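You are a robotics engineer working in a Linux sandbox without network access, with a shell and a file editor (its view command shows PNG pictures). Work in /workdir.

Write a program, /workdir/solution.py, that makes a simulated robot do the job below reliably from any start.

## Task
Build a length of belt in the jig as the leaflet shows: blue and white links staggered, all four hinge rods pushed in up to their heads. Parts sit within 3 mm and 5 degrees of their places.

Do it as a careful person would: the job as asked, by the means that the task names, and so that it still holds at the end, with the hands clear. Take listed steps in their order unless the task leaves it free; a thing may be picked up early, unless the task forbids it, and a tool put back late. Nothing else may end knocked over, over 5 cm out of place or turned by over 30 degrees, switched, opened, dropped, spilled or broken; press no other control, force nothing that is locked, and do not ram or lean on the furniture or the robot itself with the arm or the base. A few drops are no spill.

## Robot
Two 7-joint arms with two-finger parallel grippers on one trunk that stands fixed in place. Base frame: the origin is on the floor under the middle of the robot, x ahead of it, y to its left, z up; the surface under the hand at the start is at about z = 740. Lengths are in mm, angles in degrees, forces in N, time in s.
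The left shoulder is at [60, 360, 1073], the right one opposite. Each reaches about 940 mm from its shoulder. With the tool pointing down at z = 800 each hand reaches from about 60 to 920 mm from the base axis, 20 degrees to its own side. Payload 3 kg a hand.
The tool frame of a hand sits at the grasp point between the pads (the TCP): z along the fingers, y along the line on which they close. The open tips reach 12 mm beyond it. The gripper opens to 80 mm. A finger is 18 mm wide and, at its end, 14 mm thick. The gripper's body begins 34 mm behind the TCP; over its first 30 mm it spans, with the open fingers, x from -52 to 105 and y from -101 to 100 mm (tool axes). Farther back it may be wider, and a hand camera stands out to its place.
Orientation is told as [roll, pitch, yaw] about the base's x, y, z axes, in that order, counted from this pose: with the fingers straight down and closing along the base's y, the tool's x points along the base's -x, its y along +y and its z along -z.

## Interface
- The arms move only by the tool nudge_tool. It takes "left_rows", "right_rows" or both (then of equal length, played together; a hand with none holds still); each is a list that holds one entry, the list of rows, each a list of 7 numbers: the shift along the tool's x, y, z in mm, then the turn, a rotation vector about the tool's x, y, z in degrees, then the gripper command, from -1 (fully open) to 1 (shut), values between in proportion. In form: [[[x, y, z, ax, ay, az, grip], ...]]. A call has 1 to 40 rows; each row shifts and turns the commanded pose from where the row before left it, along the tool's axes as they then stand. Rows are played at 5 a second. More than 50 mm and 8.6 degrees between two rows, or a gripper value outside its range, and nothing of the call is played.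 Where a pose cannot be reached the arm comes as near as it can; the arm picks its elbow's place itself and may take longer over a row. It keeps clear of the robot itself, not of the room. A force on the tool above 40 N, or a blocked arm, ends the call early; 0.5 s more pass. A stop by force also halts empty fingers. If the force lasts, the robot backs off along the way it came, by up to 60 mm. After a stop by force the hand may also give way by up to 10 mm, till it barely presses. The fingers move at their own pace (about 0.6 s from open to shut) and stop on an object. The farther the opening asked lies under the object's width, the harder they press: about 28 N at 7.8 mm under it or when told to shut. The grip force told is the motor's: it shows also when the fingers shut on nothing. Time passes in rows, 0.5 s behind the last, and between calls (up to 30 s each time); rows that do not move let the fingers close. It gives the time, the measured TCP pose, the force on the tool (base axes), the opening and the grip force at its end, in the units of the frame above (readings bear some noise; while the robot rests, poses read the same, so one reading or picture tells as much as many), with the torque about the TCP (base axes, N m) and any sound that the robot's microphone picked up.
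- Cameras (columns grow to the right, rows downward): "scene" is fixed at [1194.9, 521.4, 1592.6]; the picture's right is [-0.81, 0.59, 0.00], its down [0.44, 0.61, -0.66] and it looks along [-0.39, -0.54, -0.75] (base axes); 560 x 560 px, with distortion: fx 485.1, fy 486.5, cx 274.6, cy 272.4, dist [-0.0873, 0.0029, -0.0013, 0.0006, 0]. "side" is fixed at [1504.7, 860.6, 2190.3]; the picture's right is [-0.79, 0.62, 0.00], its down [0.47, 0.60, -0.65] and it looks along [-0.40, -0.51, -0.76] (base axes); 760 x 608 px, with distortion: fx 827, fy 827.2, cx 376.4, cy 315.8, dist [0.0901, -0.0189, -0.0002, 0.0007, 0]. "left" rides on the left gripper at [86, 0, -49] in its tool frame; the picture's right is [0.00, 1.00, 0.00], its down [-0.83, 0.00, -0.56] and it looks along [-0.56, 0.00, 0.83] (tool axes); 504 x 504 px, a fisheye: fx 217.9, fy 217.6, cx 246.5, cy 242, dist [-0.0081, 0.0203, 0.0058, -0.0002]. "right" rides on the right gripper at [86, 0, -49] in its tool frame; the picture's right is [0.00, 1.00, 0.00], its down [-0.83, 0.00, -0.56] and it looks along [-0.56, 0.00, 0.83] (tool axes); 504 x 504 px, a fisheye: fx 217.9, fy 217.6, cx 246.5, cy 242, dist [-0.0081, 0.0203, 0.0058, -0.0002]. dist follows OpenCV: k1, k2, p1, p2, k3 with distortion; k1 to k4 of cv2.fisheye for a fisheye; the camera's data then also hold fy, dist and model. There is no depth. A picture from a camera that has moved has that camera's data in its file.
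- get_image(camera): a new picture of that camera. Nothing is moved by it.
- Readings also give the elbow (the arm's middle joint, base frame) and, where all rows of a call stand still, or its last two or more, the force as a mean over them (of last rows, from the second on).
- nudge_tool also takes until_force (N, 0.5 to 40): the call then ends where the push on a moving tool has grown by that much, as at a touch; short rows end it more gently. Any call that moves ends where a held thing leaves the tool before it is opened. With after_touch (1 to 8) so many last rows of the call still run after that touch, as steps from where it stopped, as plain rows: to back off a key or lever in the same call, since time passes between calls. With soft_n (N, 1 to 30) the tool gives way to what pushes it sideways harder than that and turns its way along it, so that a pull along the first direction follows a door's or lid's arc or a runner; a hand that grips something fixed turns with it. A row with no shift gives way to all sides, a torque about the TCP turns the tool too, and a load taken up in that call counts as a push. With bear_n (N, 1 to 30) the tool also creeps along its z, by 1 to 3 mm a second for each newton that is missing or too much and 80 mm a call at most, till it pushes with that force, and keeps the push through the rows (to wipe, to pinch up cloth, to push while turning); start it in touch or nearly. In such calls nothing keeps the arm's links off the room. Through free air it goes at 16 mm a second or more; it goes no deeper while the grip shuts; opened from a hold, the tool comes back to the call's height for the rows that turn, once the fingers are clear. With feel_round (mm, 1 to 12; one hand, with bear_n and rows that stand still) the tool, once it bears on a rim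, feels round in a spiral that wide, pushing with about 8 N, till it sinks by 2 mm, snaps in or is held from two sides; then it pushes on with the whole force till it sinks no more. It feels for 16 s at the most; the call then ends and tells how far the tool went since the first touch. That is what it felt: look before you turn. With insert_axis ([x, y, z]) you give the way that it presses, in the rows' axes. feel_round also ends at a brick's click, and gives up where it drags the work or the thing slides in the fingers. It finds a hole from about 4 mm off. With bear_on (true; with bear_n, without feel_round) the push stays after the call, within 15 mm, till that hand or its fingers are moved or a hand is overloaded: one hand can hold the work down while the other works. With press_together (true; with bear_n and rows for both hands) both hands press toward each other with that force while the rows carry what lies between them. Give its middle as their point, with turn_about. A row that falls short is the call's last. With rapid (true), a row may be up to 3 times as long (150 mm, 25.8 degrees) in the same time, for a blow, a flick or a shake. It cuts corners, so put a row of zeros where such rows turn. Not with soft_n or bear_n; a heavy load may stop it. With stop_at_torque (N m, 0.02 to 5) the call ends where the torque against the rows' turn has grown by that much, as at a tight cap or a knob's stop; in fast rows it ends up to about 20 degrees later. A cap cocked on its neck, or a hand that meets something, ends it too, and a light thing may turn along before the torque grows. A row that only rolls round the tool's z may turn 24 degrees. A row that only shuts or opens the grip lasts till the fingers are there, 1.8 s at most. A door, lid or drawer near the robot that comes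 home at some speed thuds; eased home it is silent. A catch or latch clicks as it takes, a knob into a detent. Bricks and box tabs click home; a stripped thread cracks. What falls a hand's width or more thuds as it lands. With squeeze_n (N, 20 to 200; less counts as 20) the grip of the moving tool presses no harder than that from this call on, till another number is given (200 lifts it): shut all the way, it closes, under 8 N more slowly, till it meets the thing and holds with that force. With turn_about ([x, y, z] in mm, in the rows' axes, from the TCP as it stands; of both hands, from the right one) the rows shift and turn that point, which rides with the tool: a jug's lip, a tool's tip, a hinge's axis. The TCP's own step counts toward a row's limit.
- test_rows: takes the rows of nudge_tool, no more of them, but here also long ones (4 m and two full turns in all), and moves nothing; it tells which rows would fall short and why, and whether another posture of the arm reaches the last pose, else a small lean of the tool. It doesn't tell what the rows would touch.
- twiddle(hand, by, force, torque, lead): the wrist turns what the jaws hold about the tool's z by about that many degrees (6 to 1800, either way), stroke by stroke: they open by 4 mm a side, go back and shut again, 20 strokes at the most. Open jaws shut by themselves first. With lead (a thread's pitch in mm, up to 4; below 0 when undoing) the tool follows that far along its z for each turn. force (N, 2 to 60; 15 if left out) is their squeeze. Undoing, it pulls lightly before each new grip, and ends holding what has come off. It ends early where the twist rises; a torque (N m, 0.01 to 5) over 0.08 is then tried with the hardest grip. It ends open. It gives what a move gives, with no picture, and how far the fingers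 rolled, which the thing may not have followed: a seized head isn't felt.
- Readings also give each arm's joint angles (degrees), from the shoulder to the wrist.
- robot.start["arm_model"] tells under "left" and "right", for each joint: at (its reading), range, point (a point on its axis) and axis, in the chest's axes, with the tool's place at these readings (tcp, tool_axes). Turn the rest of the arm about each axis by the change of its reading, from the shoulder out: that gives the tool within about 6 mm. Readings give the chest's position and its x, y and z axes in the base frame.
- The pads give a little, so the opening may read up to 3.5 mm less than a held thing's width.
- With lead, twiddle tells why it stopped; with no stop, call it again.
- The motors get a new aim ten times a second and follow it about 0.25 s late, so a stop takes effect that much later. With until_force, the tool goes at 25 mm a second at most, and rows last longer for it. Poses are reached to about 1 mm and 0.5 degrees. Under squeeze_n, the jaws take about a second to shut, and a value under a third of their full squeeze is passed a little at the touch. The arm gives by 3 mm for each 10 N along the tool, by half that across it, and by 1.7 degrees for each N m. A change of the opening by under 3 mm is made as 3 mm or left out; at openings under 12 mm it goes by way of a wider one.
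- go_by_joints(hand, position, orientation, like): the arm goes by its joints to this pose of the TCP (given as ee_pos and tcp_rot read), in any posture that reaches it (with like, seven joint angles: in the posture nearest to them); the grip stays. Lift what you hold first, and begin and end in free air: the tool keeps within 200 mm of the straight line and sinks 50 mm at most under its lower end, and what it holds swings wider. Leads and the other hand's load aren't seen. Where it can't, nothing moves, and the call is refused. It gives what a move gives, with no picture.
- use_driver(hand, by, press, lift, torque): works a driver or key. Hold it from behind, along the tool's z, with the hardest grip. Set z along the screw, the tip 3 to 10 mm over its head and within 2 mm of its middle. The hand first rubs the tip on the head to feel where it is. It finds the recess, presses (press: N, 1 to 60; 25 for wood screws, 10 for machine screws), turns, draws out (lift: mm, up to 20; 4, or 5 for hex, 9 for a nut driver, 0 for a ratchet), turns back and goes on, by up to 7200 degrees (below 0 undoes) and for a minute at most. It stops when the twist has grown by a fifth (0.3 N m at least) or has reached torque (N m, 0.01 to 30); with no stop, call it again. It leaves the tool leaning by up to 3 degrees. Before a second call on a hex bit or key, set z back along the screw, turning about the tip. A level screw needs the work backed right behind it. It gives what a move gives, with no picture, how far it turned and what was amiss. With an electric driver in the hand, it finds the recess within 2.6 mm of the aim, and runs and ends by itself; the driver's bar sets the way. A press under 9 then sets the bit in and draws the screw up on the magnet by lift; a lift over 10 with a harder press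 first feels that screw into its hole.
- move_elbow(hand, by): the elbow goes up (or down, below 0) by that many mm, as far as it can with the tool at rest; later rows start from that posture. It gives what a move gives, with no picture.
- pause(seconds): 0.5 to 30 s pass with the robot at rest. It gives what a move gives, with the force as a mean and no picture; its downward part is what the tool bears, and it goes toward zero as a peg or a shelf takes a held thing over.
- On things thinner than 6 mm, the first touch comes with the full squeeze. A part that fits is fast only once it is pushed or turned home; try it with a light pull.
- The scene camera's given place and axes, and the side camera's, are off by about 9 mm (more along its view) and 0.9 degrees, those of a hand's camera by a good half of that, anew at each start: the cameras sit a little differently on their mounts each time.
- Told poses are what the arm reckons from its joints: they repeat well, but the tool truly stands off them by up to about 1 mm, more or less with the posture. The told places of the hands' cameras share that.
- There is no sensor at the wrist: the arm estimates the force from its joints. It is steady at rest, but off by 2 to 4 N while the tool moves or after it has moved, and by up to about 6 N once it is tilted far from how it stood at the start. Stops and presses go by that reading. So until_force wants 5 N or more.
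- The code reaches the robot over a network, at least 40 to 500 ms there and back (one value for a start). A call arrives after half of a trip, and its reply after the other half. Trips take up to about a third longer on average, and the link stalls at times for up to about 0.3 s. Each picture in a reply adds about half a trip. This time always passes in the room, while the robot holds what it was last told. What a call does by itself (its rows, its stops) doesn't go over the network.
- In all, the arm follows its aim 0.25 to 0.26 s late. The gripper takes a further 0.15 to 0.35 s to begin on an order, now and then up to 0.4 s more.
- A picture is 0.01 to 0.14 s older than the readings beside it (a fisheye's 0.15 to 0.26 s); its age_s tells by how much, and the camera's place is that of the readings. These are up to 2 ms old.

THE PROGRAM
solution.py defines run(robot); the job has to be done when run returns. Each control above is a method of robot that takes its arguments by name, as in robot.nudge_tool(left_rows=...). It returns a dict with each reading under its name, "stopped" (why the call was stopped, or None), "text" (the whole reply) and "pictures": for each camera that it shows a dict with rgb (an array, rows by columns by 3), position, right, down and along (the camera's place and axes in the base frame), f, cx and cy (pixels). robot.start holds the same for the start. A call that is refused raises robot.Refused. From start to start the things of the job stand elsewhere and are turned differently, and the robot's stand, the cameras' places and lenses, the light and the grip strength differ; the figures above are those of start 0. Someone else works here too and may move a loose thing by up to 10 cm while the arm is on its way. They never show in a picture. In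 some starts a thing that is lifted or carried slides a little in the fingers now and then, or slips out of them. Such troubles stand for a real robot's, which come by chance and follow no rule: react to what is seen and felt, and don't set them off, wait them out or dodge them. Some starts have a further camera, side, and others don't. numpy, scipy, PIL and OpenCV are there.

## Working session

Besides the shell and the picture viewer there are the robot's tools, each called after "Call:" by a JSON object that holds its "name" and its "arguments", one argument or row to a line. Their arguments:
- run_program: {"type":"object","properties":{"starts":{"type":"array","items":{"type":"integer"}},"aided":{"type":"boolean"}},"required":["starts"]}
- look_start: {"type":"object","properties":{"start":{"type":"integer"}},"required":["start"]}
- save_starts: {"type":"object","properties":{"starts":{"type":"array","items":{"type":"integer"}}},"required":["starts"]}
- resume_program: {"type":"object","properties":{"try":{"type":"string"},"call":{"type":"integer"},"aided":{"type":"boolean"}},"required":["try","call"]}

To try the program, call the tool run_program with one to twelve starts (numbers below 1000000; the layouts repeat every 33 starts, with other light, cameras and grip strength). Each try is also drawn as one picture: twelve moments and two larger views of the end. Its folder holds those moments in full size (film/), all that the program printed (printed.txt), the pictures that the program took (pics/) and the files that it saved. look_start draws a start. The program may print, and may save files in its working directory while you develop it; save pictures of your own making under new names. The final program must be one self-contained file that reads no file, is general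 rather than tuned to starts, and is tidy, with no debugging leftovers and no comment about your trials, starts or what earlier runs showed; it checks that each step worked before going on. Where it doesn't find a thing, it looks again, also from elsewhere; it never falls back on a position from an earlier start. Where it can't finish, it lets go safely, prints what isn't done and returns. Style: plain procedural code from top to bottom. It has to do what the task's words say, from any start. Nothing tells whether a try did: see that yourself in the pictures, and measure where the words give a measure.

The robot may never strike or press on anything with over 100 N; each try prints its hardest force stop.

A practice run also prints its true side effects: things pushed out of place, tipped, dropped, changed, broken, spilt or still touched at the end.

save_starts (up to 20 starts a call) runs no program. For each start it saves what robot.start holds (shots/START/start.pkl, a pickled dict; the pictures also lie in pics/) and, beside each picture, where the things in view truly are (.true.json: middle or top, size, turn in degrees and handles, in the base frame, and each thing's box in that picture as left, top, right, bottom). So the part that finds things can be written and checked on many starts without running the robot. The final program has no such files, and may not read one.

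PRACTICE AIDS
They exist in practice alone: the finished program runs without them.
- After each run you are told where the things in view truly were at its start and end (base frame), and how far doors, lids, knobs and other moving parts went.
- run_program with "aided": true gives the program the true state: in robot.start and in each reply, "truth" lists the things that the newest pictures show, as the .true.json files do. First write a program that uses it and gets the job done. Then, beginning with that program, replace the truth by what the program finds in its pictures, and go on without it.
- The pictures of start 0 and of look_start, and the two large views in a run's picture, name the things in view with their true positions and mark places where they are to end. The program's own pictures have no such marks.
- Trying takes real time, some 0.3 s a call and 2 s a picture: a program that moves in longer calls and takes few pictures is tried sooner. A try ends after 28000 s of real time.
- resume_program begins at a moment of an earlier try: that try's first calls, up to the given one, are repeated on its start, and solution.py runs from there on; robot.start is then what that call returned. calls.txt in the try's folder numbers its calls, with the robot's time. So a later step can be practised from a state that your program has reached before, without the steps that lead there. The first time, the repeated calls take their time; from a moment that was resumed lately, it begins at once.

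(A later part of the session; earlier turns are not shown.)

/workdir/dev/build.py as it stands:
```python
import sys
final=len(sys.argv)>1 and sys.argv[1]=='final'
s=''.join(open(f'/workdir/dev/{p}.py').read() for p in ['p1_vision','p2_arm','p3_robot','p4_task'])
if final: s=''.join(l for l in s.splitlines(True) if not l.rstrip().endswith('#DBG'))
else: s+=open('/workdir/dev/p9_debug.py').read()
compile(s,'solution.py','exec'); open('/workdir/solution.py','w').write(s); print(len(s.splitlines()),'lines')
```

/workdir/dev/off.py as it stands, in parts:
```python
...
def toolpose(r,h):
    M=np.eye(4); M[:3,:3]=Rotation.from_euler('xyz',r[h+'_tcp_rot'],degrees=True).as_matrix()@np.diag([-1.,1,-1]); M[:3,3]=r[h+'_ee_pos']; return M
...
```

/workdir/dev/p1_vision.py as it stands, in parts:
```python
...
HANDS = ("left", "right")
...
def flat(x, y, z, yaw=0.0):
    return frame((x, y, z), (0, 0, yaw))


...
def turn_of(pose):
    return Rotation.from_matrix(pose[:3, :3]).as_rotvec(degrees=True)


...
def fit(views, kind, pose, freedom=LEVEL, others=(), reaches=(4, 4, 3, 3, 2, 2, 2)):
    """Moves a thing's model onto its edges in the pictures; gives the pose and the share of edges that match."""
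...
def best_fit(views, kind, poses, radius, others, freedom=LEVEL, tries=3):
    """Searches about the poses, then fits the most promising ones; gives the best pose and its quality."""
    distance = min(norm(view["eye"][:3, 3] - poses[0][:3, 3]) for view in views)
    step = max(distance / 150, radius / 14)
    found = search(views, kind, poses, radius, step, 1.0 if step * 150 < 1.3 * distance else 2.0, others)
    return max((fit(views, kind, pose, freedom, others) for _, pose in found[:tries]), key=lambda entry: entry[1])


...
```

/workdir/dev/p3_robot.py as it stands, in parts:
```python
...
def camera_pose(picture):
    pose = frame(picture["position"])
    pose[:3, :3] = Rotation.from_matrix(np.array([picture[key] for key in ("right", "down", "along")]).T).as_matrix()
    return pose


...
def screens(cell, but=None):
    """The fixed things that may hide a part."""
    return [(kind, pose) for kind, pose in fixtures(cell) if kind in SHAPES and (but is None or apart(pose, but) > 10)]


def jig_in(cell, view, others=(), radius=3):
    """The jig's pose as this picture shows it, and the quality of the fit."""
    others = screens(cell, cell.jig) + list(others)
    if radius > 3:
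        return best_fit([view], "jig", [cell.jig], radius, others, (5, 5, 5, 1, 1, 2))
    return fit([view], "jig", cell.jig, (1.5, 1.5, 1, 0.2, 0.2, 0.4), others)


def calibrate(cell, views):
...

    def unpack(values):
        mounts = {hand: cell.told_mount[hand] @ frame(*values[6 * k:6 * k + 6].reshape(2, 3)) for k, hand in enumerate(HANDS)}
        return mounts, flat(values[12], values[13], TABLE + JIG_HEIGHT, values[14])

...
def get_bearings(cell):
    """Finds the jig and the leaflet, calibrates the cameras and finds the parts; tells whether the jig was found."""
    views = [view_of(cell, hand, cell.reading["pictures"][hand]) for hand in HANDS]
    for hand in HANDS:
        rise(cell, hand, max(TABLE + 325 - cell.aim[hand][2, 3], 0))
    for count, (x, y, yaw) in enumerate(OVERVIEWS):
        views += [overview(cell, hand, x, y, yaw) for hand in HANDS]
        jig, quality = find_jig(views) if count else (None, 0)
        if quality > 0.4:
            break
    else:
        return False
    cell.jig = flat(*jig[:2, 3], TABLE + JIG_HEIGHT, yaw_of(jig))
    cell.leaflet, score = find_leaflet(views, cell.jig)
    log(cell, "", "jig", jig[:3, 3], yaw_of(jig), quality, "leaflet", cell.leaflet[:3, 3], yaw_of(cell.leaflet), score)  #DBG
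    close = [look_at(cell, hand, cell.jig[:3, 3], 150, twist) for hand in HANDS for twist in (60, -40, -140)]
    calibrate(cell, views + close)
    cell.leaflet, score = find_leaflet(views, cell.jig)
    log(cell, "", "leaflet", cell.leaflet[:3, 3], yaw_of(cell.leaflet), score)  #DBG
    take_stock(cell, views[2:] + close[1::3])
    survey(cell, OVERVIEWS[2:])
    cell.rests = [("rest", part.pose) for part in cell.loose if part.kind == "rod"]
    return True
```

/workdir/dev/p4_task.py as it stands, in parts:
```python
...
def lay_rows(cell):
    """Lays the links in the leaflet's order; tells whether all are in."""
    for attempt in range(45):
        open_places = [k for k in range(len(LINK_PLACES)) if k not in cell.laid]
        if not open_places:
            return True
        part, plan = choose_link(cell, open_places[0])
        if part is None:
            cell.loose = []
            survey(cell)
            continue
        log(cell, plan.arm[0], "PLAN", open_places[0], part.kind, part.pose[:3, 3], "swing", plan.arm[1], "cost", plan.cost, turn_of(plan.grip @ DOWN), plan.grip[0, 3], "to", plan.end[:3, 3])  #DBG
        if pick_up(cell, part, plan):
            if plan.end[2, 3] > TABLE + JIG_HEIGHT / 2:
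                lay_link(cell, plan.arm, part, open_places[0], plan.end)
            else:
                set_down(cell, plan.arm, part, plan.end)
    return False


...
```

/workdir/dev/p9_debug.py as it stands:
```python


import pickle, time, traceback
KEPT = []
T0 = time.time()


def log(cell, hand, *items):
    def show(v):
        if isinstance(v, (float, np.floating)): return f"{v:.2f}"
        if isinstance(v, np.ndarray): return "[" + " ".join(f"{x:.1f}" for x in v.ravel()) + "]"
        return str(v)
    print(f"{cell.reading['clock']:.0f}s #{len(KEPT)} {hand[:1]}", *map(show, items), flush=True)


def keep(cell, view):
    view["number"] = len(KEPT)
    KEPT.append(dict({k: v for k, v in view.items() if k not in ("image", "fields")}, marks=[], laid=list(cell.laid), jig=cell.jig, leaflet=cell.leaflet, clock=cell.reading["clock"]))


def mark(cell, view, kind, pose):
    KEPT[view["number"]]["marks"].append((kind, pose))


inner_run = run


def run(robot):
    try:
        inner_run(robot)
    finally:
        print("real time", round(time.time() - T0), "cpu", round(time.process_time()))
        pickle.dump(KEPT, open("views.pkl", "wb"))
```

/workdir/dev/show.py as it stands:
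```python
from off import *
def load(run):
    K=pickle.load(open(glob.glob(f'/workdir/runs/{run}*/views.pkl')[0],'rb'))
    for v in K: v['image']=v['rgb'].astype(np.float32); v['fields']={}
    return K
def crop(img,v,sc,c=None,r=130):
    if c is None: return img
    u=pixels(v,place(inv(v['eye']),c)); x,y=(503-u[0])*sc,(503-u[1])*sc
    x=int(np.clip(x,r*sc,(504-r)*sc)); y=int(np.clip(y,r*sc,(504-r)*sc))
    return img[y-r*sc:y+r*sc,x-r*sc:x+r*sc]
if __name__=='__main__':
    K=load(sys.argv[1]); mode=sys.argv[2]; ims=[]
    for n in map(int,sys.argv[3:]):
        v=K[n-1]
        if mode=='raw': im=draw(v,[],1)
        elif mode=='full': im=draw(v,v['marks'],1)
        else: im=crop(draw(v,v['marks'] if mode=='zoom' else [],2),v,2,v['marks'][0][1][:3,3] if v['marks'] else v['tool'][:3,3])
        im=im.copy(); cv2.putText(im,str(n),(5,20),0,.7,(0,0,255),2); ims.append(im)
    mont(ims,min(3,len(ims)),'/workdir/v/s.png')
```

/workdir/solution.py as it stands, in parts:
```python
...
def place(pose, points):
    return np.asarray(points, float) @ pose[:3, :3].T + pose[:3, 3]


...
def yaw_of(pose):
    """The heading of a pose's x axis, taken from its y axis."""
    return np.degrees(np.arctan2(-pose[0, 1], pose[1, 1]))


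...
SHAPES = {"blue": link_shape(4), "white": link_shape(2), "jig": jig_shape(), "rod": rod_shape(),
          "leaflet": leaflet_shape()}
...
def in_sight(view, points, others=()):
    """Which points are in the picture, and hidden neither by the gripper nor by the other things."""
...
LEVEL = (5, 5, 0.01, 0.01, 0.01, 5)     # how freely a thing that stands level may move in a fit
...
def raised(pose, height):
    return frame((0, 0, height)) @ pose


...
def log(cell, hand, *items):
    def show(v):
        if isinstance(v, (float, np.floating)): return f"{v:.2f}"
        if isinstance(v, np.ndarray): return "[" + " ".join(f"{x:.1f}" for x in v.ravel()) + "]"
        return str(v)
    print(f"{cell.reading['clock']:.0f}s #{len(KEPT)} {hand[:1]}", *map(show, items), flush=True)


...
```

View /workdir/v/s.png

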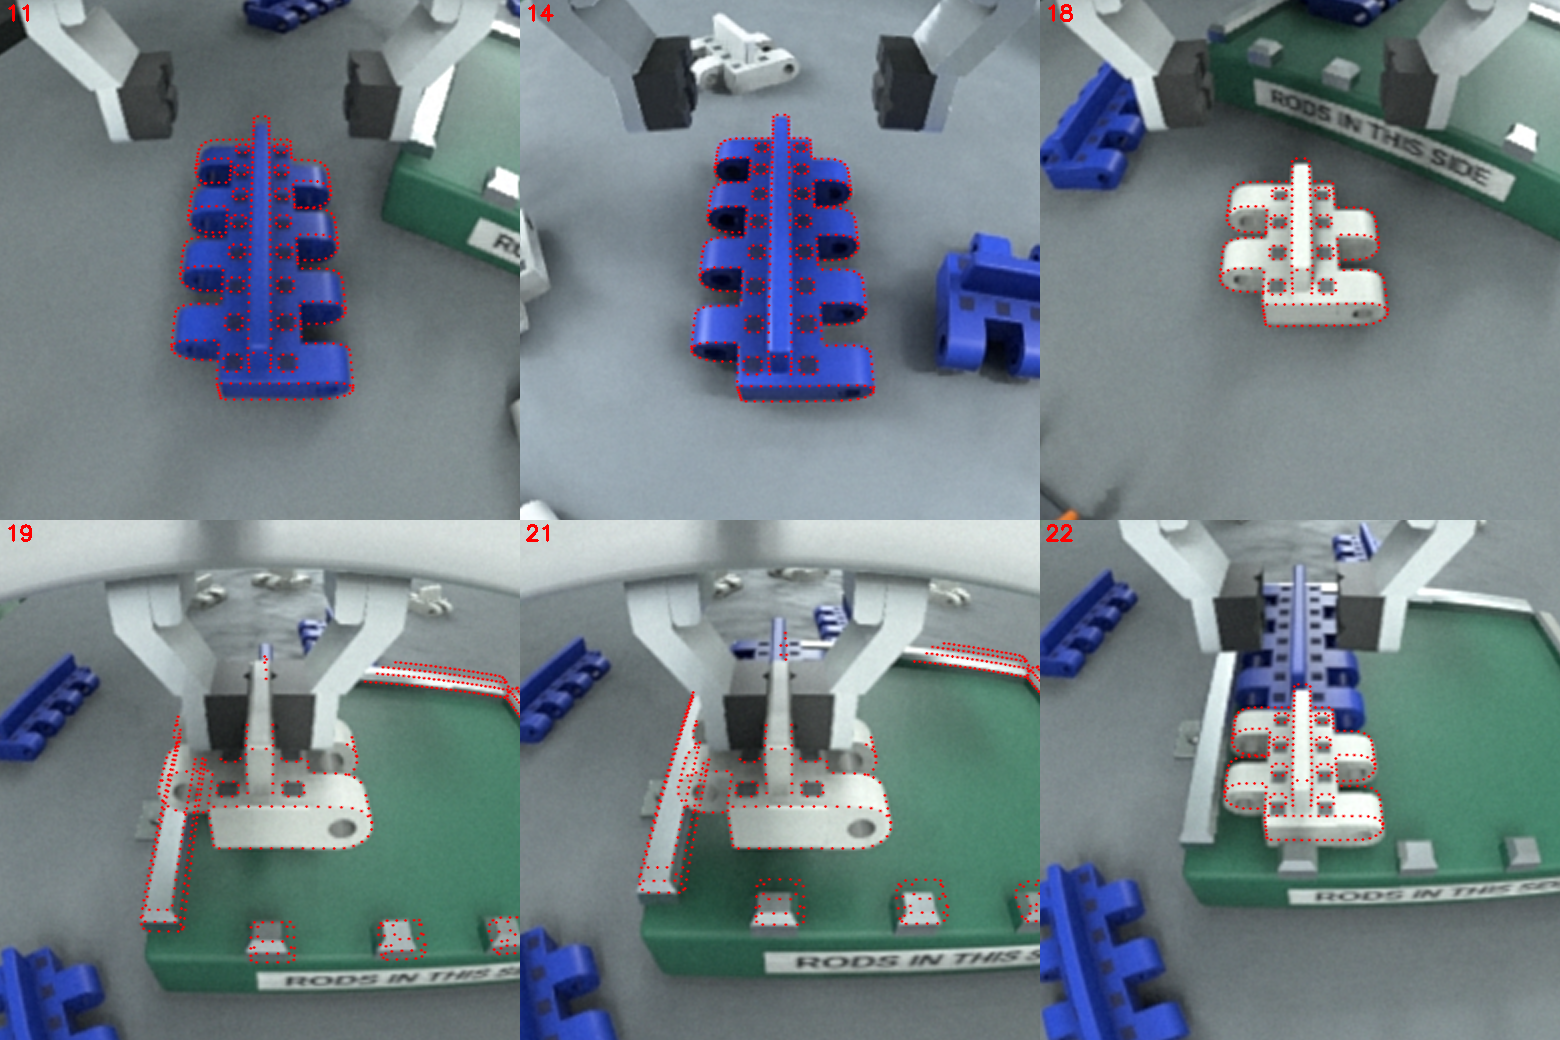

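```bash
cd /workdir/dev; cat > t_cal.py <<'E'
from show import *
K=load('008')
jig=K[12]['jig']
np.set_printoptions(precision=2,suppress=True)
d=pickle.load(open('/workdir/shots/6/start.pkl','rb'))
def campose(p):
    E=np.eye(4); E[:3,:3]=Rotation.from_matrix(np.array([p['right'],p['down'],p['along']]).T).as_matrix(); E[:3,3]=p['position']; return E
told={h:inv(toolpose(d,h))@campose(d['pictures'][h]) for h in HANDS}
print(told['right'])
for n in range(10):
    v=K[n]; v['eye']=v['tool']@told[v['hand']]
    r=[]
    for dz in (-10,-5,0,5,10):
        p,q=best_fit([v],'jig',[jig@flat(0,0,dz)],14,[('leaflet',K[12]['leaflet'])],(5,5,5,1,1,2))
        p,q=fit([v],'jig',p,(5,5,5,1,1,2),[('leaflet',K[12]['leaflet'])])
        r.append((q,dz,p))
    q,dz,p=max(r,key=lambda e:e[0])
    print(n,v['hand'],np.array([e[0] for e in r]),(inv(jig)@p)[:3,3],turn_of(inv(jig)@p))
E
python3 t_cal.py
```

```text
[[ -0.    -0.83  -0.56  86.7 ]
 [  1.    -0.    -0.     0.9 ]
 [  0.    -0.56   0.83 -49.2 ]
 [  0.     0.     0.     1.  ]]
0 left [0.7  0.7  0.7  0.7  0.57] [ 1.99 -0.19 -1.57] [-0.26 -0.3   0.13]
1 right [0.62 0.61 0.6  0.55 0.51] [ 0.72  3.33 -8.66] [-0.78 -0.15 -0.06]
2 left [0.75 0.75 0.76 0.76 0.68] [ 1.33 -0.66 -1.51] [ 0.43 -0.38  0.22]
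3 right [0.65 0.62 0.61 0.45 0.42] [-1.81  2.42 -7.53] [-0.31  0.02 -0.22]
4 left [0.4  0.55 0.82 0.55 0.51] [-0.44  0.88 -0.96] [-0.1  -0.3   0.17]
5 left [0.58 0.65 0.88 0.62 0.58] [ 0.42  0.32 -1.21] [-0.4   0.1   0.11]
6 left [0.59 0.84 0.84 0.64 0.54] [-0.37 -0.47 -1.14] [0.25 0.31 0.14]
7 right [0.55 0.75 0.59 0.53 0.46] [ 0.81  3.28 -4.3 ] [-0.88 -0.15 -0.07]
8 right [0.57 0.87 0.51 0.54 0.38] [-4.13 -0.01 -4.6 ] [ 0.31 -0.62 -0.11]
9 right [0.54 0.79 0.53 0.52 0.49] [ 0.05 -4.19 -4.25] [ 0.53  0.43 -0.08]
```

```bash
cd /workdir/dev; python3 - <<'E'
s=open('p3_robot.py').read()
old=s[s.index('def jig_in('):s.index('    def unpack(values):')]
new='''def jig_in(cell, view, others=()):
    """The jig's pose as this picture shows it, and the quality of the fit."""
    others = screens(cell, cell.jig) + list(others)
    return max((fit([view], "jig", raised(cell.jig, height), (2, 2, 1.5, 0.2, 0.2, 0.4), others)
                for height in (0, -1.5, 1.5)), key=lambda entry: entry[1])


def calibrate(cell, views, doubt):
    """Finds how the cameras sit on the hands and where the jig is, from pictures of the jig."""
    sightings, others = [], [("leaflet", cell.leaflet)]
    for view in views:
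        pose, quality = max((best_fit([view], "jig", [raised(cell.jig, height)], 1.5 * doubt, others, (5, 5, 5, 1, 1, 2))
                             for height in np.linspace(-doubt, doubt, 7)), key=lambda entry: entry[1])
        pose, quality = fit([view], "jig", pose, (5, 5, 5, 1, 1, 2), others)
        shown = in_sight(view, place(pose, SHAPES["jig"]["points"]), others).mean()
        log(cell, view["hand"], "sighting", pose[:3, 3], quality, shown)  #DBG
        if quality > 0.4 and shown > 0.6:
            sightings.append((view, inv(view["eye"]) @ pose))

'''
s=s.replace(old,new)
s=s.replace('''    calibrate(cell, views + close)
''','''    for doubt in (12, 4):
        calibrate(cell, views + close, doubt)
''')
open('p3_robot.py','w').write(s)
E
python3 build.py; cat > t_cal.py <<'E'
import sys; sys.path.insert(0,'/workdir')
from show import *
import solution as S
K=load('008')
np.set_printoptions(precision=2,suppress=True)
d=pickle.load(open('/workdir/shots/6/start.pkl','rb'))
told={h:inv(toolpose(d,h))@S.camera_pose(d['pictures'][h]) for h in HANDS}
views=K[:10]
for v in views: v['eye']=v['tool']@told[v['hand']]
cell=SimpleNamespace(reading={'clock':0},told_mount=told,jig=K[4]['jig'],leaflet=K[4]['leaflet'],laid=[],rests=[],loose=[])
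t=time.time()
for doubt in (12,4): S.calibrate(cell,views,doubt)
print(time.time()-t)
for n in (11,14,18,23,31):
    v=K[n-1]; v['eye']=v['tool']@cell.mount[v['hand']]
    k,p=v['marks'][0]
    for fr in (LEVEL,(5,5,1,.1,.1,5)):
        r=best_fit([v],k,[p],10,[],fr); print(n,r[0][:3,3],yaw_of(r[0]),r[1])
for n in (15,19,20,21):
    v=K[n-1]; v['eye']=v['tool']@cell.mount[v['hand']]
    k,p=v['marks'][0]; cell.laid=v['laid']
    r=S.jig_in(cell,v,[(k,p)]); print(n,(inv(cell.jig)@r[0])[:3,3],r[1])
E
python3 t_cal.py
```

```text
1294 lines
0s #0 l sighting [639.8 27.7 768.4] 0.70 1.00
0s #0 r sighting [643.3 28.9 761.4] 0.61 1.00
0s #0 l sighting [639.3 28.3 768.5] 0.76 0.92
0s #0 r sighting [642.4 31.4 762.5] 0.65 0.80
0s #0 l sighting [640.9 30.1 769.0] 0.82 1.00
0s #0 l sighting [640.3 29.2 768.8] 0.88 1.00
0s #0 l sighting [639.5 30.0 768.9] 0.84 0.99
0s #0 r sighting [643.3 28.8 765.7] 0.75 1.00
0s #0 r sighting [640.0 33.8 765.4] 0.87 1.00
0s #0 r sighting [635.8 29.6 765.7] 0.79 1.00
0s #0  calibrated [-0.5 -0.5 -1.4 -0.2 0.2 0.1 -2.5 -2.3 -5.8 -0.5 0.5 0.0 639.9 29.9 -90.1] rms 0.55
0s #0 l sighting [640.0 28.8 768.9] 0.70 1.00
0s #0 r sighting [640.0 30.1 769.6] 0.61 1.00
0s #0 l sighting [639.5 29.4 768.2] 0.75 0.92
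0s #0 r sighting [639.9 30.8 768.7] 0.64 0.80
0s #0 l sighting [640.2 29.9 770.3] 0.82 1.00
0s #0 l sighting [640.3 29.9 770.0] 0.88 1.00
0s #0 l sighting [640.2 29.9 770.1] 0.84 0.99
0s #0 r sighting [639.6 29.8 770.2] 0.75 1.00
0s #0 r sighting [639.7 30.0 769.9] 0.87 1.00
0s #0 r sighting [639.6 30.0 770.2] 0.79 1.00
0s #0  calibrated [-0.5 -0.5 -1.4 -0.2 0.2 0.1 -2.5 -2.3 -5.8 -0.5 0.5 0.0 639.9 29.9 -90.1] rms 0.52
5.45759391784668
11 [512.63 -93.89 740.  ] 115.88491953767249 0.9174278296139132
11 [512.58 -93.78 739.82] 115.87952130632472 0.8992830884566261
14 [640.12 315.09 740.  ] 12.786111598596879 0.8525252525252526
14 [640.18 315.11 739.85] 12.787734157948897 0.8545454545454545
18 [ 643.02 -118.99  740.  ] 121.21026094602063 0.917910447761194
18 [ 643.17 -119.24  740.42] 121.24329310891409 0.9216417910447762
23 [600.75 419.09 740.  ] 134.8082738762958 0.8488702163598795
23 [600.53 419.29 740.4 ] 134.76094988597404 0.8561514352334033
31 [429.44 138.75 740.  ] 78.10540206487087 0.85326879387421
31 [429.49 139.08 739.53] 78.13463528534626 0.8627924246172751
15 [0.08 0.31 0.35] 0.7876439330717702
19 [ 0.18 -0.18 -0.02] 0.8542965699245212
20 [ 0.25 -0.13 -0.28] 0.9107401841405471
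21 [ 0.34 -0.09 -0.19] 0.8915170369048666
```

```bash
cd /workdir/dev; sed -i 's/for attempt in range(45):/for attempt in range(20):/' p4_task.py; python3 build.py
```

```text
1294 lines
```

Call:
{"name": "run_program", "arguments": {
  "starts": [6,0]
}}

```text
start 6: the program ran to its end; ended at 645 s after 333 calls; force stops 0; side effects: none; picture: runs/009_start6/film.png
truly, at the start (base frame, mm): long belt link middle [637.0, 211.0, 754.0], turned -88.0 degrees; short belt link middle [601.0, 419.0, 754.0], turned -45.0 degrees; long belt link middle [429.0, 139.0, 754.0], turned -101.0 degrees; short belt link middle [760.0, 368.0, 754.0], turned 43.0 degrees; long belt link middle [640.0, 315.0, 754.0], turned 13.0 degrees; short belt link middle [513.0, 361.0, 754.0], turned 65.0 degrees; long belt link middle [513.0, -94.0, 754.0], turned 116.0 degrees; short belt link middle [643.0, -119.0, 754.0], turned -59.0 degrees; hinge rod middle [615.0, -310.0, 759.0], turned -85.0 degrees; hinge rod middle [649.0, -307.0, 759.0], turned -85.0 degrees; hinge rod middle [683.0, -304.0, 759.0], turned -85.0 degrees; hinge rod middle [717.0, -301.0, 759.0], turned -85.0 degrees; rod rest middle [665.0, -299.0, 750.0], turned -85.0 degrees; belt leaflet middle [899.0, -96.0, 873.0], turned -89.0 degrees
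truly, at the end (base frame, mm): long belt link middle [659.0, 56.0, 784.0], turned 90.0 degrees; short belt link middle [622.0, 81.0, 784.0], turned -90.0 degrees; long belt link middle [697.0, 6.0, 784.0], turned -90.0 degrees; short belt link middle [660.0, -19.0, 784.0], turned -90.0 degrees; long belt link middle [622.0, 6.0, 784.0], turned -90.0 degrees; short belt link middle [697.0, 81.0, 784.0], turned 90.0 degrees; long belt link middle [584.0, 56.0, 784.0], turned 90.0 degrees; short belt link middle [583.0, -19.0, 784.0], turned -90.0 degrees; hinge rod middle [603.0, 23.0, 776.0], turned -90.0 degrees; hinge rod middle [641.0, 23.0, 776.0], turned -90.0 degrees; hinge rod middle [679.0, 23.0, 776.0], turned -90.0 degrees; hinge rod middle [717.0, 23.0, 776.0], turned -90.0 degrees
51 r travel [639.7 -100.8 785.7] 89.90 rows 3 top 789.88 swing 1.59
511s #51 r pushed -1.96 [-1.3, -3.8, -2.0]
514s #52 r PLAN ROD 38 [688.7 -377.0 759.0] 14.06 0 [21.9 -0.0 178.7]
514s #52 r travel [688.8 -378.0 808.0] 94.86 rows 14 top 830.67 swing -3.12
520s #53 r close rod [689.2 -377.1 759.2] -85.23 moved 0.55 0.89
526s #53 r gripped 1.51 11.20 29.30 [0.4 -1.4 0.6] [-0.3, 0.3, 0.7]
526s #53 r travel [677.5 -223.9 781.0] 89.90 rows 8 top 789.61 swing -4.83
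531s #54 r rod in hand [1.2 0.1 0.0] [-0.0 -0.5 0.4] 0.58
534s #54 r settled 1 [0.0 0.1 0.3] [-0.0 -0.2 0.0]
534s #55 r rod in hand [0.3 -0.1 0.2] [0.0 0.2 -0.1] 0.64
537s #55 r settled 1 [0.2 -0.0 0.2] [-0.2 0.1 -0.1]
540s #56 r threading 130 1.76 [-0.9, -0.3, -1.4] [-0.03, -0.22, 0.07]
543s #56 r threading 100 1.94 [0.1, 0.4, 1.1] [-0.02, -0.02, 0.03]
545s #56 r threading 70 2.46 [0.4, -1.1, -0.9] [0.16, -0.01, 0.17]
548s #56 r threading 45 2.47 [-0.8, -1.2, 0.4] [0.16, -0.02, 0.23]
550s #56 r threading 20 1.80 [-1.6, -0.4, 0.0] [0.07, 0.05, 0.28]
553s #56 r travel [677.7 -100.9 785.7] 89.90 rows 3 top 789.54 swing -0.18
563s #56 r pushed -1.97 [-0.5, -2.4, -1.1]
567s #57 r PLAN ROD 76 [722.7 -374.3 758.9] 14.67 0 [21.9 -0.0 178.7]
567s #57 r travel [722.8 -375.3 807.9] 94.93 rows 14 top 830.67 swing -4.70
572s #58 r close rod [723.2 -373.9 759.2] -85.23 moved 0.67 0.92
578s #58 r gripped 2.19 11.20 28.50 [0.9 -1.9 0.3] [-0.9, -0.1, -0.8]
578s #58 r travel [715.5 -223.9 781.0] 89.90 rows 8 top 789.61 swing -6.33
583s #59 r rod in hand [0.9 0.0 0.6] [-0.0 0.5 0.6] 0.74
588s #59 r settled 3 [0.0 -0.2 0.1] [-0.1 0.2 0.2]
588s #60 r rod in hand [0.0 0.1 0.0] [0.0 -0.2 -0.1] 0.68
593s #60 r settled 3 [-0.3 -0.1 -0.1] [-0.1 0.1 0.2]
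596s #61 r threading 130 2.40 [-1.6, -0.1, -1.8] [0.16, -0.13, 0.18]
599s #61 r threading 100 2.81 [-1.2, -0.9, -0.8] [0.21, -0.14, 0.19]
601s #61 r threading 70 3.06 [-1.7, -1.9, -0.3] [0.16, -0.03, 0.37]
604s #61 r threading 45 3.29 [-1.8, -1.4, -1.2] [0.25, 0.03, 0.24]
606s #61 r threading 20 3.23 [-3.8, -2.8, -1.4] [0.15, 0.08, 0.37]
610s #61 r travel [715.7 -100.9 785.7] 89.90 rows 3 top 789.65 swing -2.14
619s #61 r pushed -0.69 [0.1, -1.0, -1.5]
623s #62 r travel [430.0 -500.0 1070.0] 15.00 rows 25 top 1070.00 swing -5.71
630s #62 l travel [635.9 40.6 871.0] -69.66 rows 24 top 1070.00 swing -9.38
637s #63 l travel [430.0 500.0 1070.0] -15.00 rows 24 top 1070.00 swing 7.70
643s #63 r travel [430.0 -500.0 1070.0] 15.00 rows 1 top 1070.00 swing -2.19
real time 708 cpu 38

start 0: the program ran to its end; ended at 718 s after 406 calls; force stops 0; side effects: none; picture: runs/009_start0/film.png
truly, at the start (base frame, mm): long belt link middle [831.0, -351.0, 754.0], turned -167.0 degrees; short belt link middle [869.0, -91.0, 754.0], turned -85.0 degrees; long belt link middle [516.0, -154.0, 754.0], turned 93.0 degrees; short belt link middle [683.0, -300.0, 754.0], turned -15.0 degrees; long belt link middle [554.0, -281.0, 754.0], turned 85.0 degrees; short belt link middle [436.0, -286.0, 754.0], turned 163.0 degrees; long belt link middle [573.0, 137.0, 754.0], turned 70.0 degrees; short belt link middle [818.0, 58.0, 754.0], turned -166.0 degrees; hinge rod middle [753.0, 377.0, 759.0], turned 129.0 degrees; hinge rod middle [727.0, 356.0, 759.0], turned 129.0 degrees; hinge rod middle [701.0, 334.0, 759.0], turned 129.0 degrees; hinge rod middle [674.0, 313.0, 759.0], turned 129.0 degrees; belt leaflet middle [350.0, -8.0, 873.0], turned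 94.0 degrees; rod rest middle [718.0, 340.0, 750.0], turned 129.0 degrees
truly, at the end (base frame, mm): long belt link middle [603.0, -6.0, 784.0], turned -89.0 degrees; short belt link middle [679.0, -81.0, 784.0], turned -90.0 degrees; long belt link middle [717.0, -56.0, 784.0], turned 90.0 degrees; short belt link middle [717.0, 19.0, 784.0], turned -89.0 degrees; long belt link middle [679.0, -6.0, 784.0], turned 90.0 degrees; short belt link middle [641.0, 19.0, 784.0], turned 91.0 degrees; long belt link middle [641.0, -56.0, 784.0], turned -90.0 degrees; short belt link middle [604.0, -81.0, 784.0], turned 90.0 degrees; hinge rod middle [698.0, -23.0, 776.0], turned 90.0 degrees; hinge rod middle [660.0, -23.0, 776.0], turned 90.0 degrees; hinge rod middle [622.0, -23.0, 776.0], turned 90.0 degrees; hinge rod middle [585.0, -23.0, 776.0], turned 90.0 degrees
 [-0.4, 0.4, 0.8] [0.17, 0.02, -0.02]
584s #56 l threading 20 0.68 [0.5, 0.4, 1.5] [0.12, 0.25, 0.06]
587s #56 l travel [660.8 101.4 785.7] -90.00 rows 3 top 789.64 swing -4.26
596s #56 l pushed -1.38 [-0.6, 3.8, 1.4]
599s #57 l PLAN ROD 38 [654.2 391.9 759.0] 18.10 0 [21.9 -0.0 178.7]
599s #57 l travel [653.5 392.6 808.0] -50.63 rows 14 top 830.67 swing -8.34
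604s #58 l close rod [654.2 391.3 759.2] 129.33 moved 0.59 0.73
610s #58 l gripped 1.38 11.20 27.60 [-1.1 0.6 -0.6] [-0.5, 0.8, 3.7]
610s #58 l travel [622.8 224.4 781.0] -90.00 rows 9 top 789.29 swing -8.86
614s #59 l rod in hand [0.4 -0.2 0.8] [-0.0 -0.6 0.3] 0.48
621s #59 l settled 4 [0.5 -0.6 -0.5] [-0.1 -0.3 0.2]
621s #60 l rod in hand [1.3 0.2 0.3] [0.0 -0.2 0.0] 0.46
627s #60 l settled 4 [0.0 0.3 -0.2] [-0.2 0.0 -0.4]
630s #61 l threading 130 1.61 [0.4, 1.1, 0.4] [0.02, 0.16, 0.02]
632s #61 l threading 100 1.74 [1.8, 0.5, 0.5] [0.11, 0.27, 0.04]
635s #61 l threading 70 2.48 [1.2, 0.3, 1.0] [0.0, 0.19, -0.12]
637s #61 l threading 45 1.99 [0.2, 0.2, 1.4] [0.09, 0.16, -0.02]
639s #61 l threading 20 1.94 [0.8, 0.3, 2.6] [0.15, 0.15, 0.05]
642s #61 l travel [622.8 101.4 785.7] -90.00 rows 3 top 790.07 swing -4.11
651s #61 l pushed -1.16 [0.2, 4.0, 1.9]
654s #62 l PLAN ROD 76 [628.1 370.1 758.9] 20.27 0 [-21.8 9.3 -177.7]
654s #62 l travel [627.7 371.2 807.9] -50.59 rows 13 top 830.67 swing -9.47
659s #63 l close rod [627.7 370.3 759.1] 129.48 moved 0.38 0.72
665s #63 l gripped 2.61 10.80 28.00 [-1.3 1.8 -1.4] [1.0, -2.5, 2.4]
665s #63 l travel [585.6 224.4 780.9] -90.00 rows 8 top 792.62 swing -10.25
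669s #64 l rod in hand [-0.5 -0.2 2.0] [-0.0 0.6 0.1] 0.50
676s #64 l settled 4 [-0.7 0.4 0.4] [0.1 -0.2 0.0]
676s #65 l rod in hand [0.8 -0.1 0.2] [0.0 -0.3 -0.2] 0.48
679s #65 l settled 2 [-0.3 -0.1 0.0] [0.0 0.1 -0.2]
682s #66 l threading 130 2.21 [0.4, 0.0, 2.5] [-0.02, -0.01, 0.2]
684s #66 l threading 100 2.53 [0.0, -1.2, 2.4] [0.25, 0.05, 0.13]
687s #66 l threading 70 2.49 [0.8, -0.9, 0.9] [0.08, 0.09, 0.1]
689s #66 l threading 45 2.49 [-0.2, 0.3, 1.6] [-0.03, 0.14, 0.05]
691s #66 l threading 20 2.49 [-0.1, -0.1, 3.1] [0.13, 0.04, 0.21]
694s #66 l travel [584.8 101.4 785.7] -90.00 rows 3 top 793.70 swing -5.27
703s #66 l pushed -1.04 [-0.4, 1.3, 2.8]
707s #67 l travel [657.4 -18.2 871.0] -72.94 rows 7 top 871.00 swing -9.08
710s #68 l travel [430.0 500.0 1070.0] -15.00 rows 26 top 1070.00 swing -9.22
717s #68 r travel [430.0 -500.0 1070.0] 15.00 rows 1 top 1070.00 swing 5.51
real time 781 cpu 38
```

View /workdir/runs/009_start6/film.png

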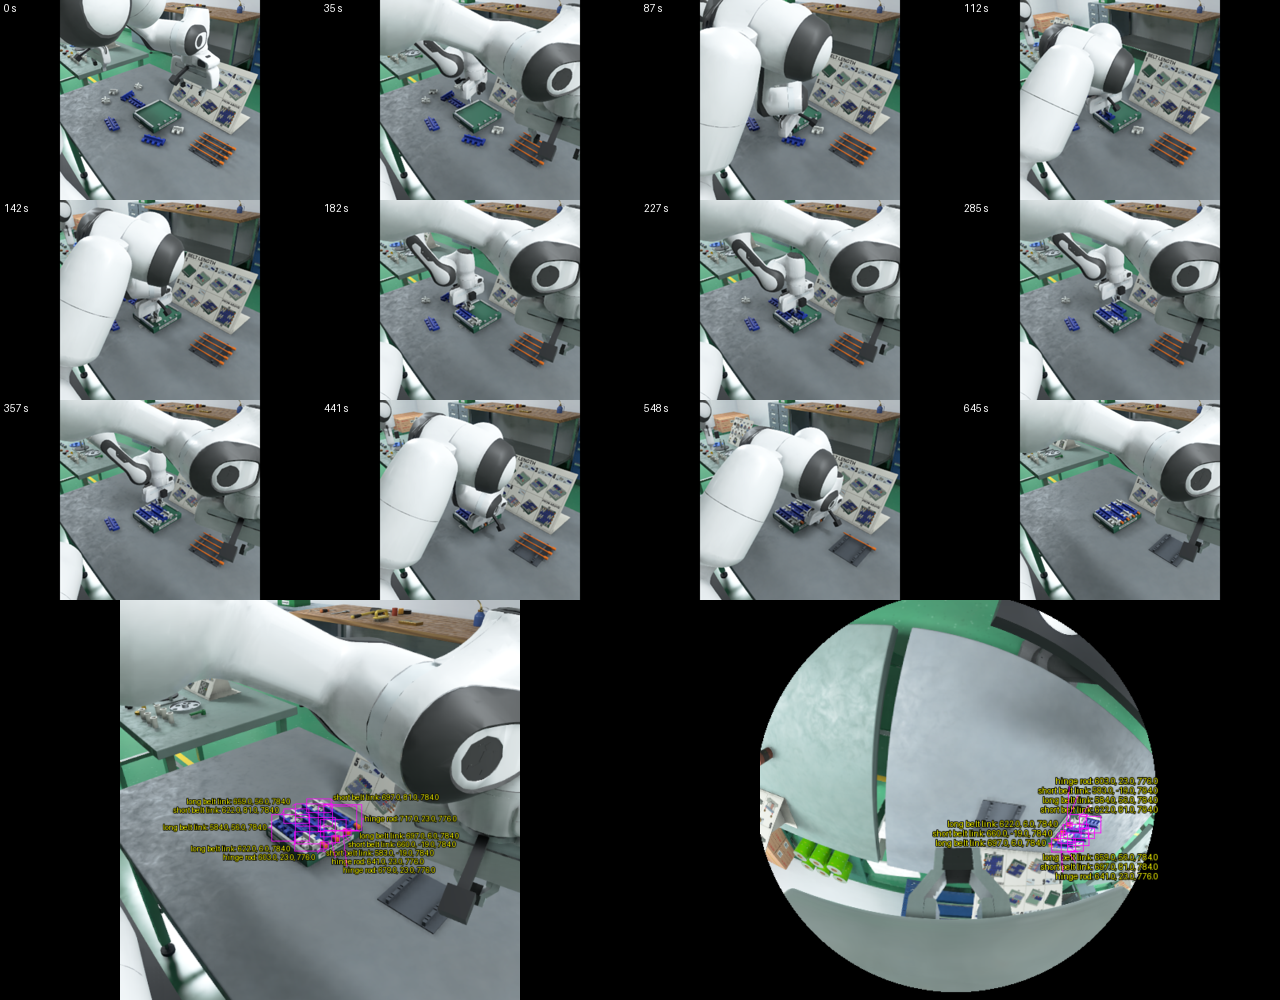

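```bash
cd /workdir; ls runs; for r in 009_start6 009_start0; do grep -E "calibrated|LAID|LOST|FIND|STOP|lowered|pushed|rod in hand" runs/$r/printed.txt | cut -c1-150; done
```

```text
003_start4
004_start4
005_start4
006_start33
006_start34
006_start35
007_start4
008_start6
009_start0
009_start6
63s #10  calibrated [-0.5 -0.5 -1.3 -0.2 0.2 0.1 -2.6 -2.4 -5.8 -0.5 0.5 0.0 639.9 29.8 -90.1] rms 0.50
63s #10  calibrated [-0.5 -0.5 -1.3 -0.2 0.2 0.1 -2.6 -2.4 -5.8 -0.6 0.6 0.0 639.9 29.8 -90.1] rms 0.49
112s #13 r lowered -0.00 [0.1 0.2 -0.0] [-1.3, -0.6, 1.3]
116s #14 r LAID 0 [-0.6 -0.0 -0.3] [-0.1 0.1 0.1] 0.83
150s #17 r lowered 0.21 [0.6 0.2 0.2] [-0.6, 0.1, 4.4]
154s #18 r LAID 1 [-0.4 -0.4 0.5] [-0.6 -0.2 0.1] 0.85
198s #21 l lowered 0.77 [0.7 0.7 0.8] [0.7, 0.5, 5.7]
203s #22 l LAID 2 [0.9 0.4 0.2] [0.0 -0.0 0.8] 0.80
236s #25 l lowered 0.24 [0.6 -0.3 0.2] [1.0, 0.7, 3.7]
240s #26 l LAID 3 [0.6 -0.2 -0.2] [-0.1 -0.0 -0.0] 0.90
281s #29 l STOP stopped in row 11 (left hand): the force on the tool changed by as much as was asked; the commanded pose now lies on the row's line, a
281s #29 l lowered -0.05 [0.2 0.1 -0.0] [1.1, 0.2, 1.8]
285s #30 l LAID 4 [0.4 -0.2 -0.2] [-0.1 0.0 0.2] 0.86
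321s #33 l lowered 0.44 [-0.3 -0.2 0.4] [1.7, 0.4, 3.8]
325s #34 l LAID 5 [-0.2 -0.0 0.5] [-0.1 -0.3 0.1] 0.82
357s #37 l lowered 0.90 [0.1 0.2 0.9] [1.5, 2.0, 3.0]
361s #38 l LAID 6 [0.2 0.5 0.3] [-0.6 0.1 0.2] 0.83
403s #41 r lowered -0.01 [-0.5 0.0 -0.0] [-1.4, -0.3, 2.0]
407s #42 r LAID 7 [0.3 -0.3 -0.1] [-0.7 0.1 -0.1] 0.82
424s #44 r rod in hand [3.6 0.1 0.3] [-0.0 -0.4 0.2] 0.60
426s #45 r rod in hand [0.6 -0.0 0.2] [0.0 -0.1 0.0] 0.62
454s #46 r pushed -2.28 [0.8, -5.3, -1.1]
474s #49 r rod in hand [2.4 0.1 0.6] [-0.0 0.2 0.2] 0.67
477s #50 r rod in hand [0.8 -0.1 0.2] [-0.0 -1.0 0.0] 0.65
511s #51 r pushed -1.96 [-1.3, -3.8, -2.0]
531s #54 r rod in hand [1.2 0.1 0.0] [-0.0 -0.5 0.4] 0.58
534s #55 r rod in hand [0.3 -0.1 0.2] [0.0 0.2 -0.1] 0.64
563s #56 r pushed -1.97 [-0.5, -2.4, -1.1]
583s #59 r rod in hand [0.9 0.0 0.6] [-0.0 0.5 0.6] 0.74
588s #60 r rod in hand [0.0 0.1 0.0] [0.0 -0.2 -0.1] 0.68
619s #61 r pushed -0.69 [0.1, -1.0, -1.5]
55s #10  calibrated [-1.1 1.0 10.8 -0.7 -0.1 -0.2 -0.6 3.4 1.7 -0.1 0.3 0.5 660.8 -29.2 90.0] rms 0.88
55s #10  calibrated [-1.2 1.0 10.8 -0.7 -0.1 -0.2 -0.6 3.4 1.7 -0.1 0.3 0.5 660.8 -29.2 90.0] rms 0.97
170s #17 r lowered 0.11 [0.4 0.4 0.1] [0.6, -0.1, 3.1]
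174s #18 r LAID 0 [0.6 0.9 -0.1] [-0.3 0.1 0.0] 0.85
206s #21 r lowered 0.69 [-0.4 -0.4 0.7] [1.6, -0.6, 4.2]
210s #22 r LAID 1 [-0.2 0.2 0.6] [-0.3 0.3 -0.0] 0.86
243s #26 r lowered 0.43 [0.0 -0.0 0.4] [1.5, -0.2, 4.5]
247s #27 r LAID 2 [0.0 0.3 0.5] [0.4 0.4 0.6] 0.85
278s #30 r lowered 0.37 [0.1 -0.3 0.4] [2.3, 0.1, 3.4]
282s #31 r LAID 3 [0.1 -0.9 -0.1] [-0.5 0.0 0.0] 0.81
326s #34 l lowered 0.52 [-0.9 0.4 0.5] [-0.3, -0.4, 6.4]
330s #35 l LAID 4 [0.8 -0.4 0.0] [-0.2 -0.1 -0.3] 0.79
342s #35 r STOP stopped in row 20 (right hand): the arm was blocked; the commanded pose is now the measured one ['right_elbow: [154.0, -343.9, 1385.0]
376s #38 r lowered 0.94 [-0.2 0.7 0.9] [0.6, -0.5, 4.5]
380s #39 r LAID 5 [-0.1 0.4 0.7] [0.3 0.2 0.8] 0.85
427s #42 l lowered 1.38 [-0.3 -0.2 1.4] [0.8, -1.1, 4.0]
431s #43 l LAID 6 [0.0 -0.1 0.4] [-0.8 0.4 0.4] 0.76
474s #46 r lowered 0.13 [-0.0 -0.1 0.1] [1.7, 1.3, 3.9]
479s #47 r LAID 7 [-0.2 0.2 0.0] [-0.1 0.2 0.3] 0.82
503s #49 l rod in hand [1.5 -0.1 -0.1] [0.0 -0.3 0.3] 0.48
510s #50 l rod in hand [0.3 0.1 0.0] [0.0 -0.1 -0.1] 0.46
540s #51 l pushed -1.51 [-0.7, 6.0, 3.1]
559s #54 l rod in hand [1.0 -0.2 0.2] [0.0 -0.0 0.2] 0.51
565s #55 l rod in hand [0.6 0.0 0.2] [0.0 -0.0 -0.0] 0.55
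596s #56 l pushed -1.38 [-0.6, 3.8, 1.4]
614s #59 l rod in hand [0.4 -0.2 0.8] [-0.0 -0.6 0.3] 0.48
621s #60 l rod in hand [1.3 0.2 0.3] [0.0 -0.2 0.0] 0.46
651s #61 l pushed -1.16 [0.2, 4.0, 1.9]
669s #64 l rod in hand [-0.5 -0.2 2.0] [-0.0 0.6 0.1] 0.50
676s #65 l rod in hand [0.8 -0.1 0.2] [0.0 -0.3 -0.2] 0.48
703s #66 l pushed -1.04 [-0.4, 1.3, 2.8]
```

```bash
cd /workdir; grep -n -B6 -A8 "blocked" runs/009_start0/printed.txt | cut -c1-420; sed -n 1,22p runs/009_start0/printed.txt | cut -c1-120; grep -n -i "blocked" runs/009_start0/calls.txt | cut -c1-300; nproc
```

```text
133-323s #34 l settled 4 [0.2 1.2 -0.2] [0.1 0.1 0.1]
134-326s #34 l lowered 0.52 [-0.9 0.4 0.5] [-0.3, -0.4, 6.4]
135-330s #35 l LAID 4 [0.8 -0.4 0.0] [-0.2 -0.1 -0.3] 0.79
136-330s #35 r PLAN 5 white [437.1 -287.3 740.0] swing 0 cost 17.95 [0.0 0.0 0.0] 0.00 to [641.8 20.8 770.0]
137-330s #35 l travel [430.0 500.0 1070.0] -15.00 rows 28 top 1070.00 swing 4.54
138-337s #35 r travel [437.1 -287.3 812.8] 162.96 rows 20 top 1070.00 swing -3.67
139:342s #35 r STOP stopped in row 20 (right hand): the arm was blocked; the commanded pose is now the measured one ['right_elbow: [154.0, -343.9, 1385.0]', 'the right forearm leant on something, up to 10 N', 'stops so far: 1', 'stopped in row 20 (right hand): the arm was blocked; the commanded pose is now the measured one'] [435.4 -308.4 838.2] [437.1 -287.3 812.8] [1.4, 1.3, 0.6]
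140-342s #35 r PLAN 5 white [437.1 -287.3 740.0] swing 0 cost 17.95 [0.0 0.0 0.0] 0.00 to [641.8 20.8 770.0]
141-342s #35 r travel [437.1 -287.3 812.8] 162.96 rows 6 top 873.70 swing -20.90
142-348s #35 r ELBOW -20.99 0 -21.21 -2.40
143-350s #36 r close white [436.8 -287.1 740.0] 162.78 moved 0.40 0.77
144-355s #36 r gripped 0.19 5.30 27.80 [0.0 -0.1 0.1] [-0.8, 0.3, 0.9]
145-355s #36 r travel [641.8 20.8 833.8] 90.00 rows 19 top 836.80 swing 2.03
146-362s #36 r ELBOW 60.71 0 118.05 60.71
147-363s #37 r in hand [-0.3 0.2 0.1] [-0.2 0.1 0.2] 0.84
13s #4  jig [655.1 -31.5 765.7] 90.27 0.73 leaflet [437.1 3.3 740.0] 94.27 0.45
13s #4 r travel [430.0 -500.0 1070.0] 15.00 rows 20 top 1070.00 swing 1.07
22s #4 l travel [644.8 -36.7 871.0] 26.66 rows 16 top 1065.00 swing -3.38
26s #5 l travel [651.8 -20.5 871.0] -73.34 rows 14 top 871.00 swing 4.18
30s #6 l travel [666.5 -30.2 871.0] -173.34 rows 14 top 871.00 swing 3.17
34s #7 l travel [430.0 500.0 1070.0] -15.00 rows 27 top 1070.00 swing 3.75
41s #7 r travel [645.2 -25.6 871.0] -31.10 rows 25 top 1070.00 swing -1.39
47s #8 r travel [650.9 -42.2 871.0] 68.90 rows 14 top 871.00 swing 13.17
51s #9 r travel [666.3 -33.7 871.0] 168.90 rows 14 top 871.00 swing 11.52
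55s #10 l sighting [647.2 -24.6 777.0] 0.56 1.00
55s #10 r sighting [655.6 -31.5 766.4] 0.59 1.00
55s #10 l sighting [649.8 -28.7 770.9] 0.49 1.00
55s #10 r sighting [654.4 -31.3 766.8] 0.60 1.00
55s #10 l sighting [649.1 -27.9 774.2] 0.55 0.79
55s #10 r sighting [655.0 -31.4 765.6] 0.72 1.00
55s #10 l sighting [652.4 -30.9 777.5] 0.66 1.00
55s #10 l sighting [659.9 -20.1 777.4] 0.76 1.00
55s #10 l sighting [669.3 -28.8 777.2] 0.72 1.00
55s #10 r sighting [657.4 -27.8 769.2] 0.75 1.00
55s #10 r sighting [659.7 -33.6 769.4] 0.75 1.00
55s #10 r sighting [664.9 -30.7 769.6] 0.82 1.00
55s #10  calibrated [-1.1 1.0 10.8 -0.7 -0.1 -0.2 -0.6 3.4 1.7 -0.1 0.3 0.5 660.8 -29.2 90.0] rms 0.88
2
```

```bash
cd /workdir; grep -n -E "^(1[6-9][0-9]|20[0-9])" runs/009_start0/calls.txt | cut -c1-170 | sed -n 1,5p; head -3 runs/009_start0/calls.txt | cut -c1-200; grep -E "ELBOW" runs/009_start*/printed.txt | cut -c1-120; ls runs/009_start0/film; sed -n 147,160p runs/009_start0/printed.txt | cut -c1-150; python3 - <<'E'
import pickle
d=pickle.load(open('/workdir/shots/0/start.pkl','rb'))
for j in d['arm_model']['right'] if isinstance(d['arm_model']['right'],list) else d['arm_model']['right'].items(): print(j)
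E
```

```text
160:160 308.8 s move_elbow
161:161 308.9 s get_image
162:162 309.9 s nudge_tool
163:163 311.4 s nudge_tool
164:164 312.4 s nudge_tool
1 2.2 s nudge_tool
2 3.6 s nudge_tool
3 5.5 s nudge_tool
runs/009_start0/printed.txt:80s #10 r ELBOW -25.01 0 100 -21.60
runs/009_start0/printed.txt:122s #12 r ELBOW 27.69 0 22.71 -0.06
runs/009_start0/printed.txt:296s #31 l ELBOW 21.83 0 100 13.76
runs/009_start0/printed.txt:309s #32 l ELBOW 17.69 0 18.16 4.82
runs/009_start0/printed.txt:348s #35 r ELBOW -20.99 0 -21.21 -2.40
runs/009_start0/printed.txt:362s #36 r ELBOW 60.71 0 118.05 60.71
runs/009_start0/printed.txt:389s #39 r ELBOW 66.79 0 153.42 24.77
runs/009_start0/printed.txt:445s #43 r ELBOW -41.08 0 100 -23.38
runs/009_start0/printed.txt:492s #47 l ELBOW -27.18 0 100 -20.00
runs/009_start0/printed.txt:502s #48 l ELBOW -15.03 0 -7.86 -5.76
runs/009_start6/printed.txt:48s #7 l ELBOW -18.66 0 100 -10.74
runs/009_start6/printed.txt:162s #18 r ELBOW -14.49 0 100 -14.51
runs/009_start6/printed.txt:377s #38 r ELBOW 20.94 0 23.71 6.35
00_0s.png
01_30s.png
02_78s.png
03_113s.png
04_146s.png
05_184s.png
06_230s.png
07_289s.png
08_364s.png
09_491s.png
10_606s.png
11_718s.png
363s #37 r in hand [-0.3 0.2 0.1] [-0.2 0.1 0.2] 0.84
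363s #37 r over jig 5 [-0.9 0.1 -0.3] [0.1 -0.1 0.0] 0.87 link at [0.9 0.8 36.2] [0.0 0.2 -0.1]
366s #37 r settled 1 [0.1 -0.0 0.1] [-0.2 0.0 -0.1]
366s #38 r in hand [-0.1 -0.0 0.0] [-0.0 0.2 -0.2] 0.85
366s #38 r over jig 5 [-0.9 -0.4 -0.2] [0.1 -0.1 0.0] 0.90 link at [-0.1 0.4 18.0] [0.0 0.5 -0.2]
373s #38 r settled 4 [-0.5 -0.7 0.6] [0.2 0.2 0.3]
376s #38 r lowered 0.94 [-0.2 0.7 0.9] [0.6, -0.5, 4.5]
380s #39 r LAID 5 [-0.1 0.4 0.7] [0.3 0.2 0.8] 0.85
380s #39 l PLAN 6 white [819.3 59.3 740.0] swing 0 cost 42.08 [0.0 24.0 0.0] 0.00 to [603.8 -79.2 770.0]
380s #39 r travel [430.0 -500.0 1070.0] 15.00 rows 27 top 1070.00 swing 63.66
389s #39 r ELBOW 66.79 0 153.42 24.77
389s #39 l travel [819.3 59.3 815.4] -166.04 rows 28 top 1070.00 swing -4.69
396s #40 l close white [818.9 59.6 740.0] 14.09 moved 0.50 0.72
402s #40 l gripped 1.86 5.00 28.00 [-0.2 -1.2 1.4] [-0.4, -0.9, 2.7]
('at', [6.63, 4.08, 4.85, 116.74, -0.37, 59.09, 11.75])
('range', [[-164.0, 164.0], [-99.0, 99.0], [-164.0, 164.0], [6.0, 174.0], [-164.0, 164.0], [-33.0, 179.0], [-209.0, 119.0]])
('point', [[60.0, -360.0, 0.0], [60.0, -360.0, 0.0], [82.3, -357.4, 315.2], [163.0, -341.0, 309.4], [527.5, -266.3, 183.6], [527.5, -266.3, 183.6], [613.8, -248.5, 76.7]])
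('axis', [[0.0, 0.0, 1.0], [-0.1154, 0.9933, 0.0], [0.0706, 0.0082, 0.9975], [-0.1987, 0.98, 0.006], [0.8412, 0.1737, -0.5121], [-0.202, 0.9794, 0.0004], [0.0018, 0.0008, -1.0]])
('slides', [False, False, False, False, False, False, False])
('tcp', [614.0, -248.4, -23.3])
('tool_axes', [[-1.0, 0.0017, -0.0017], [0.0017, 1.0, 0.0008], [0.0018, 0.0008, -1.0]])
```

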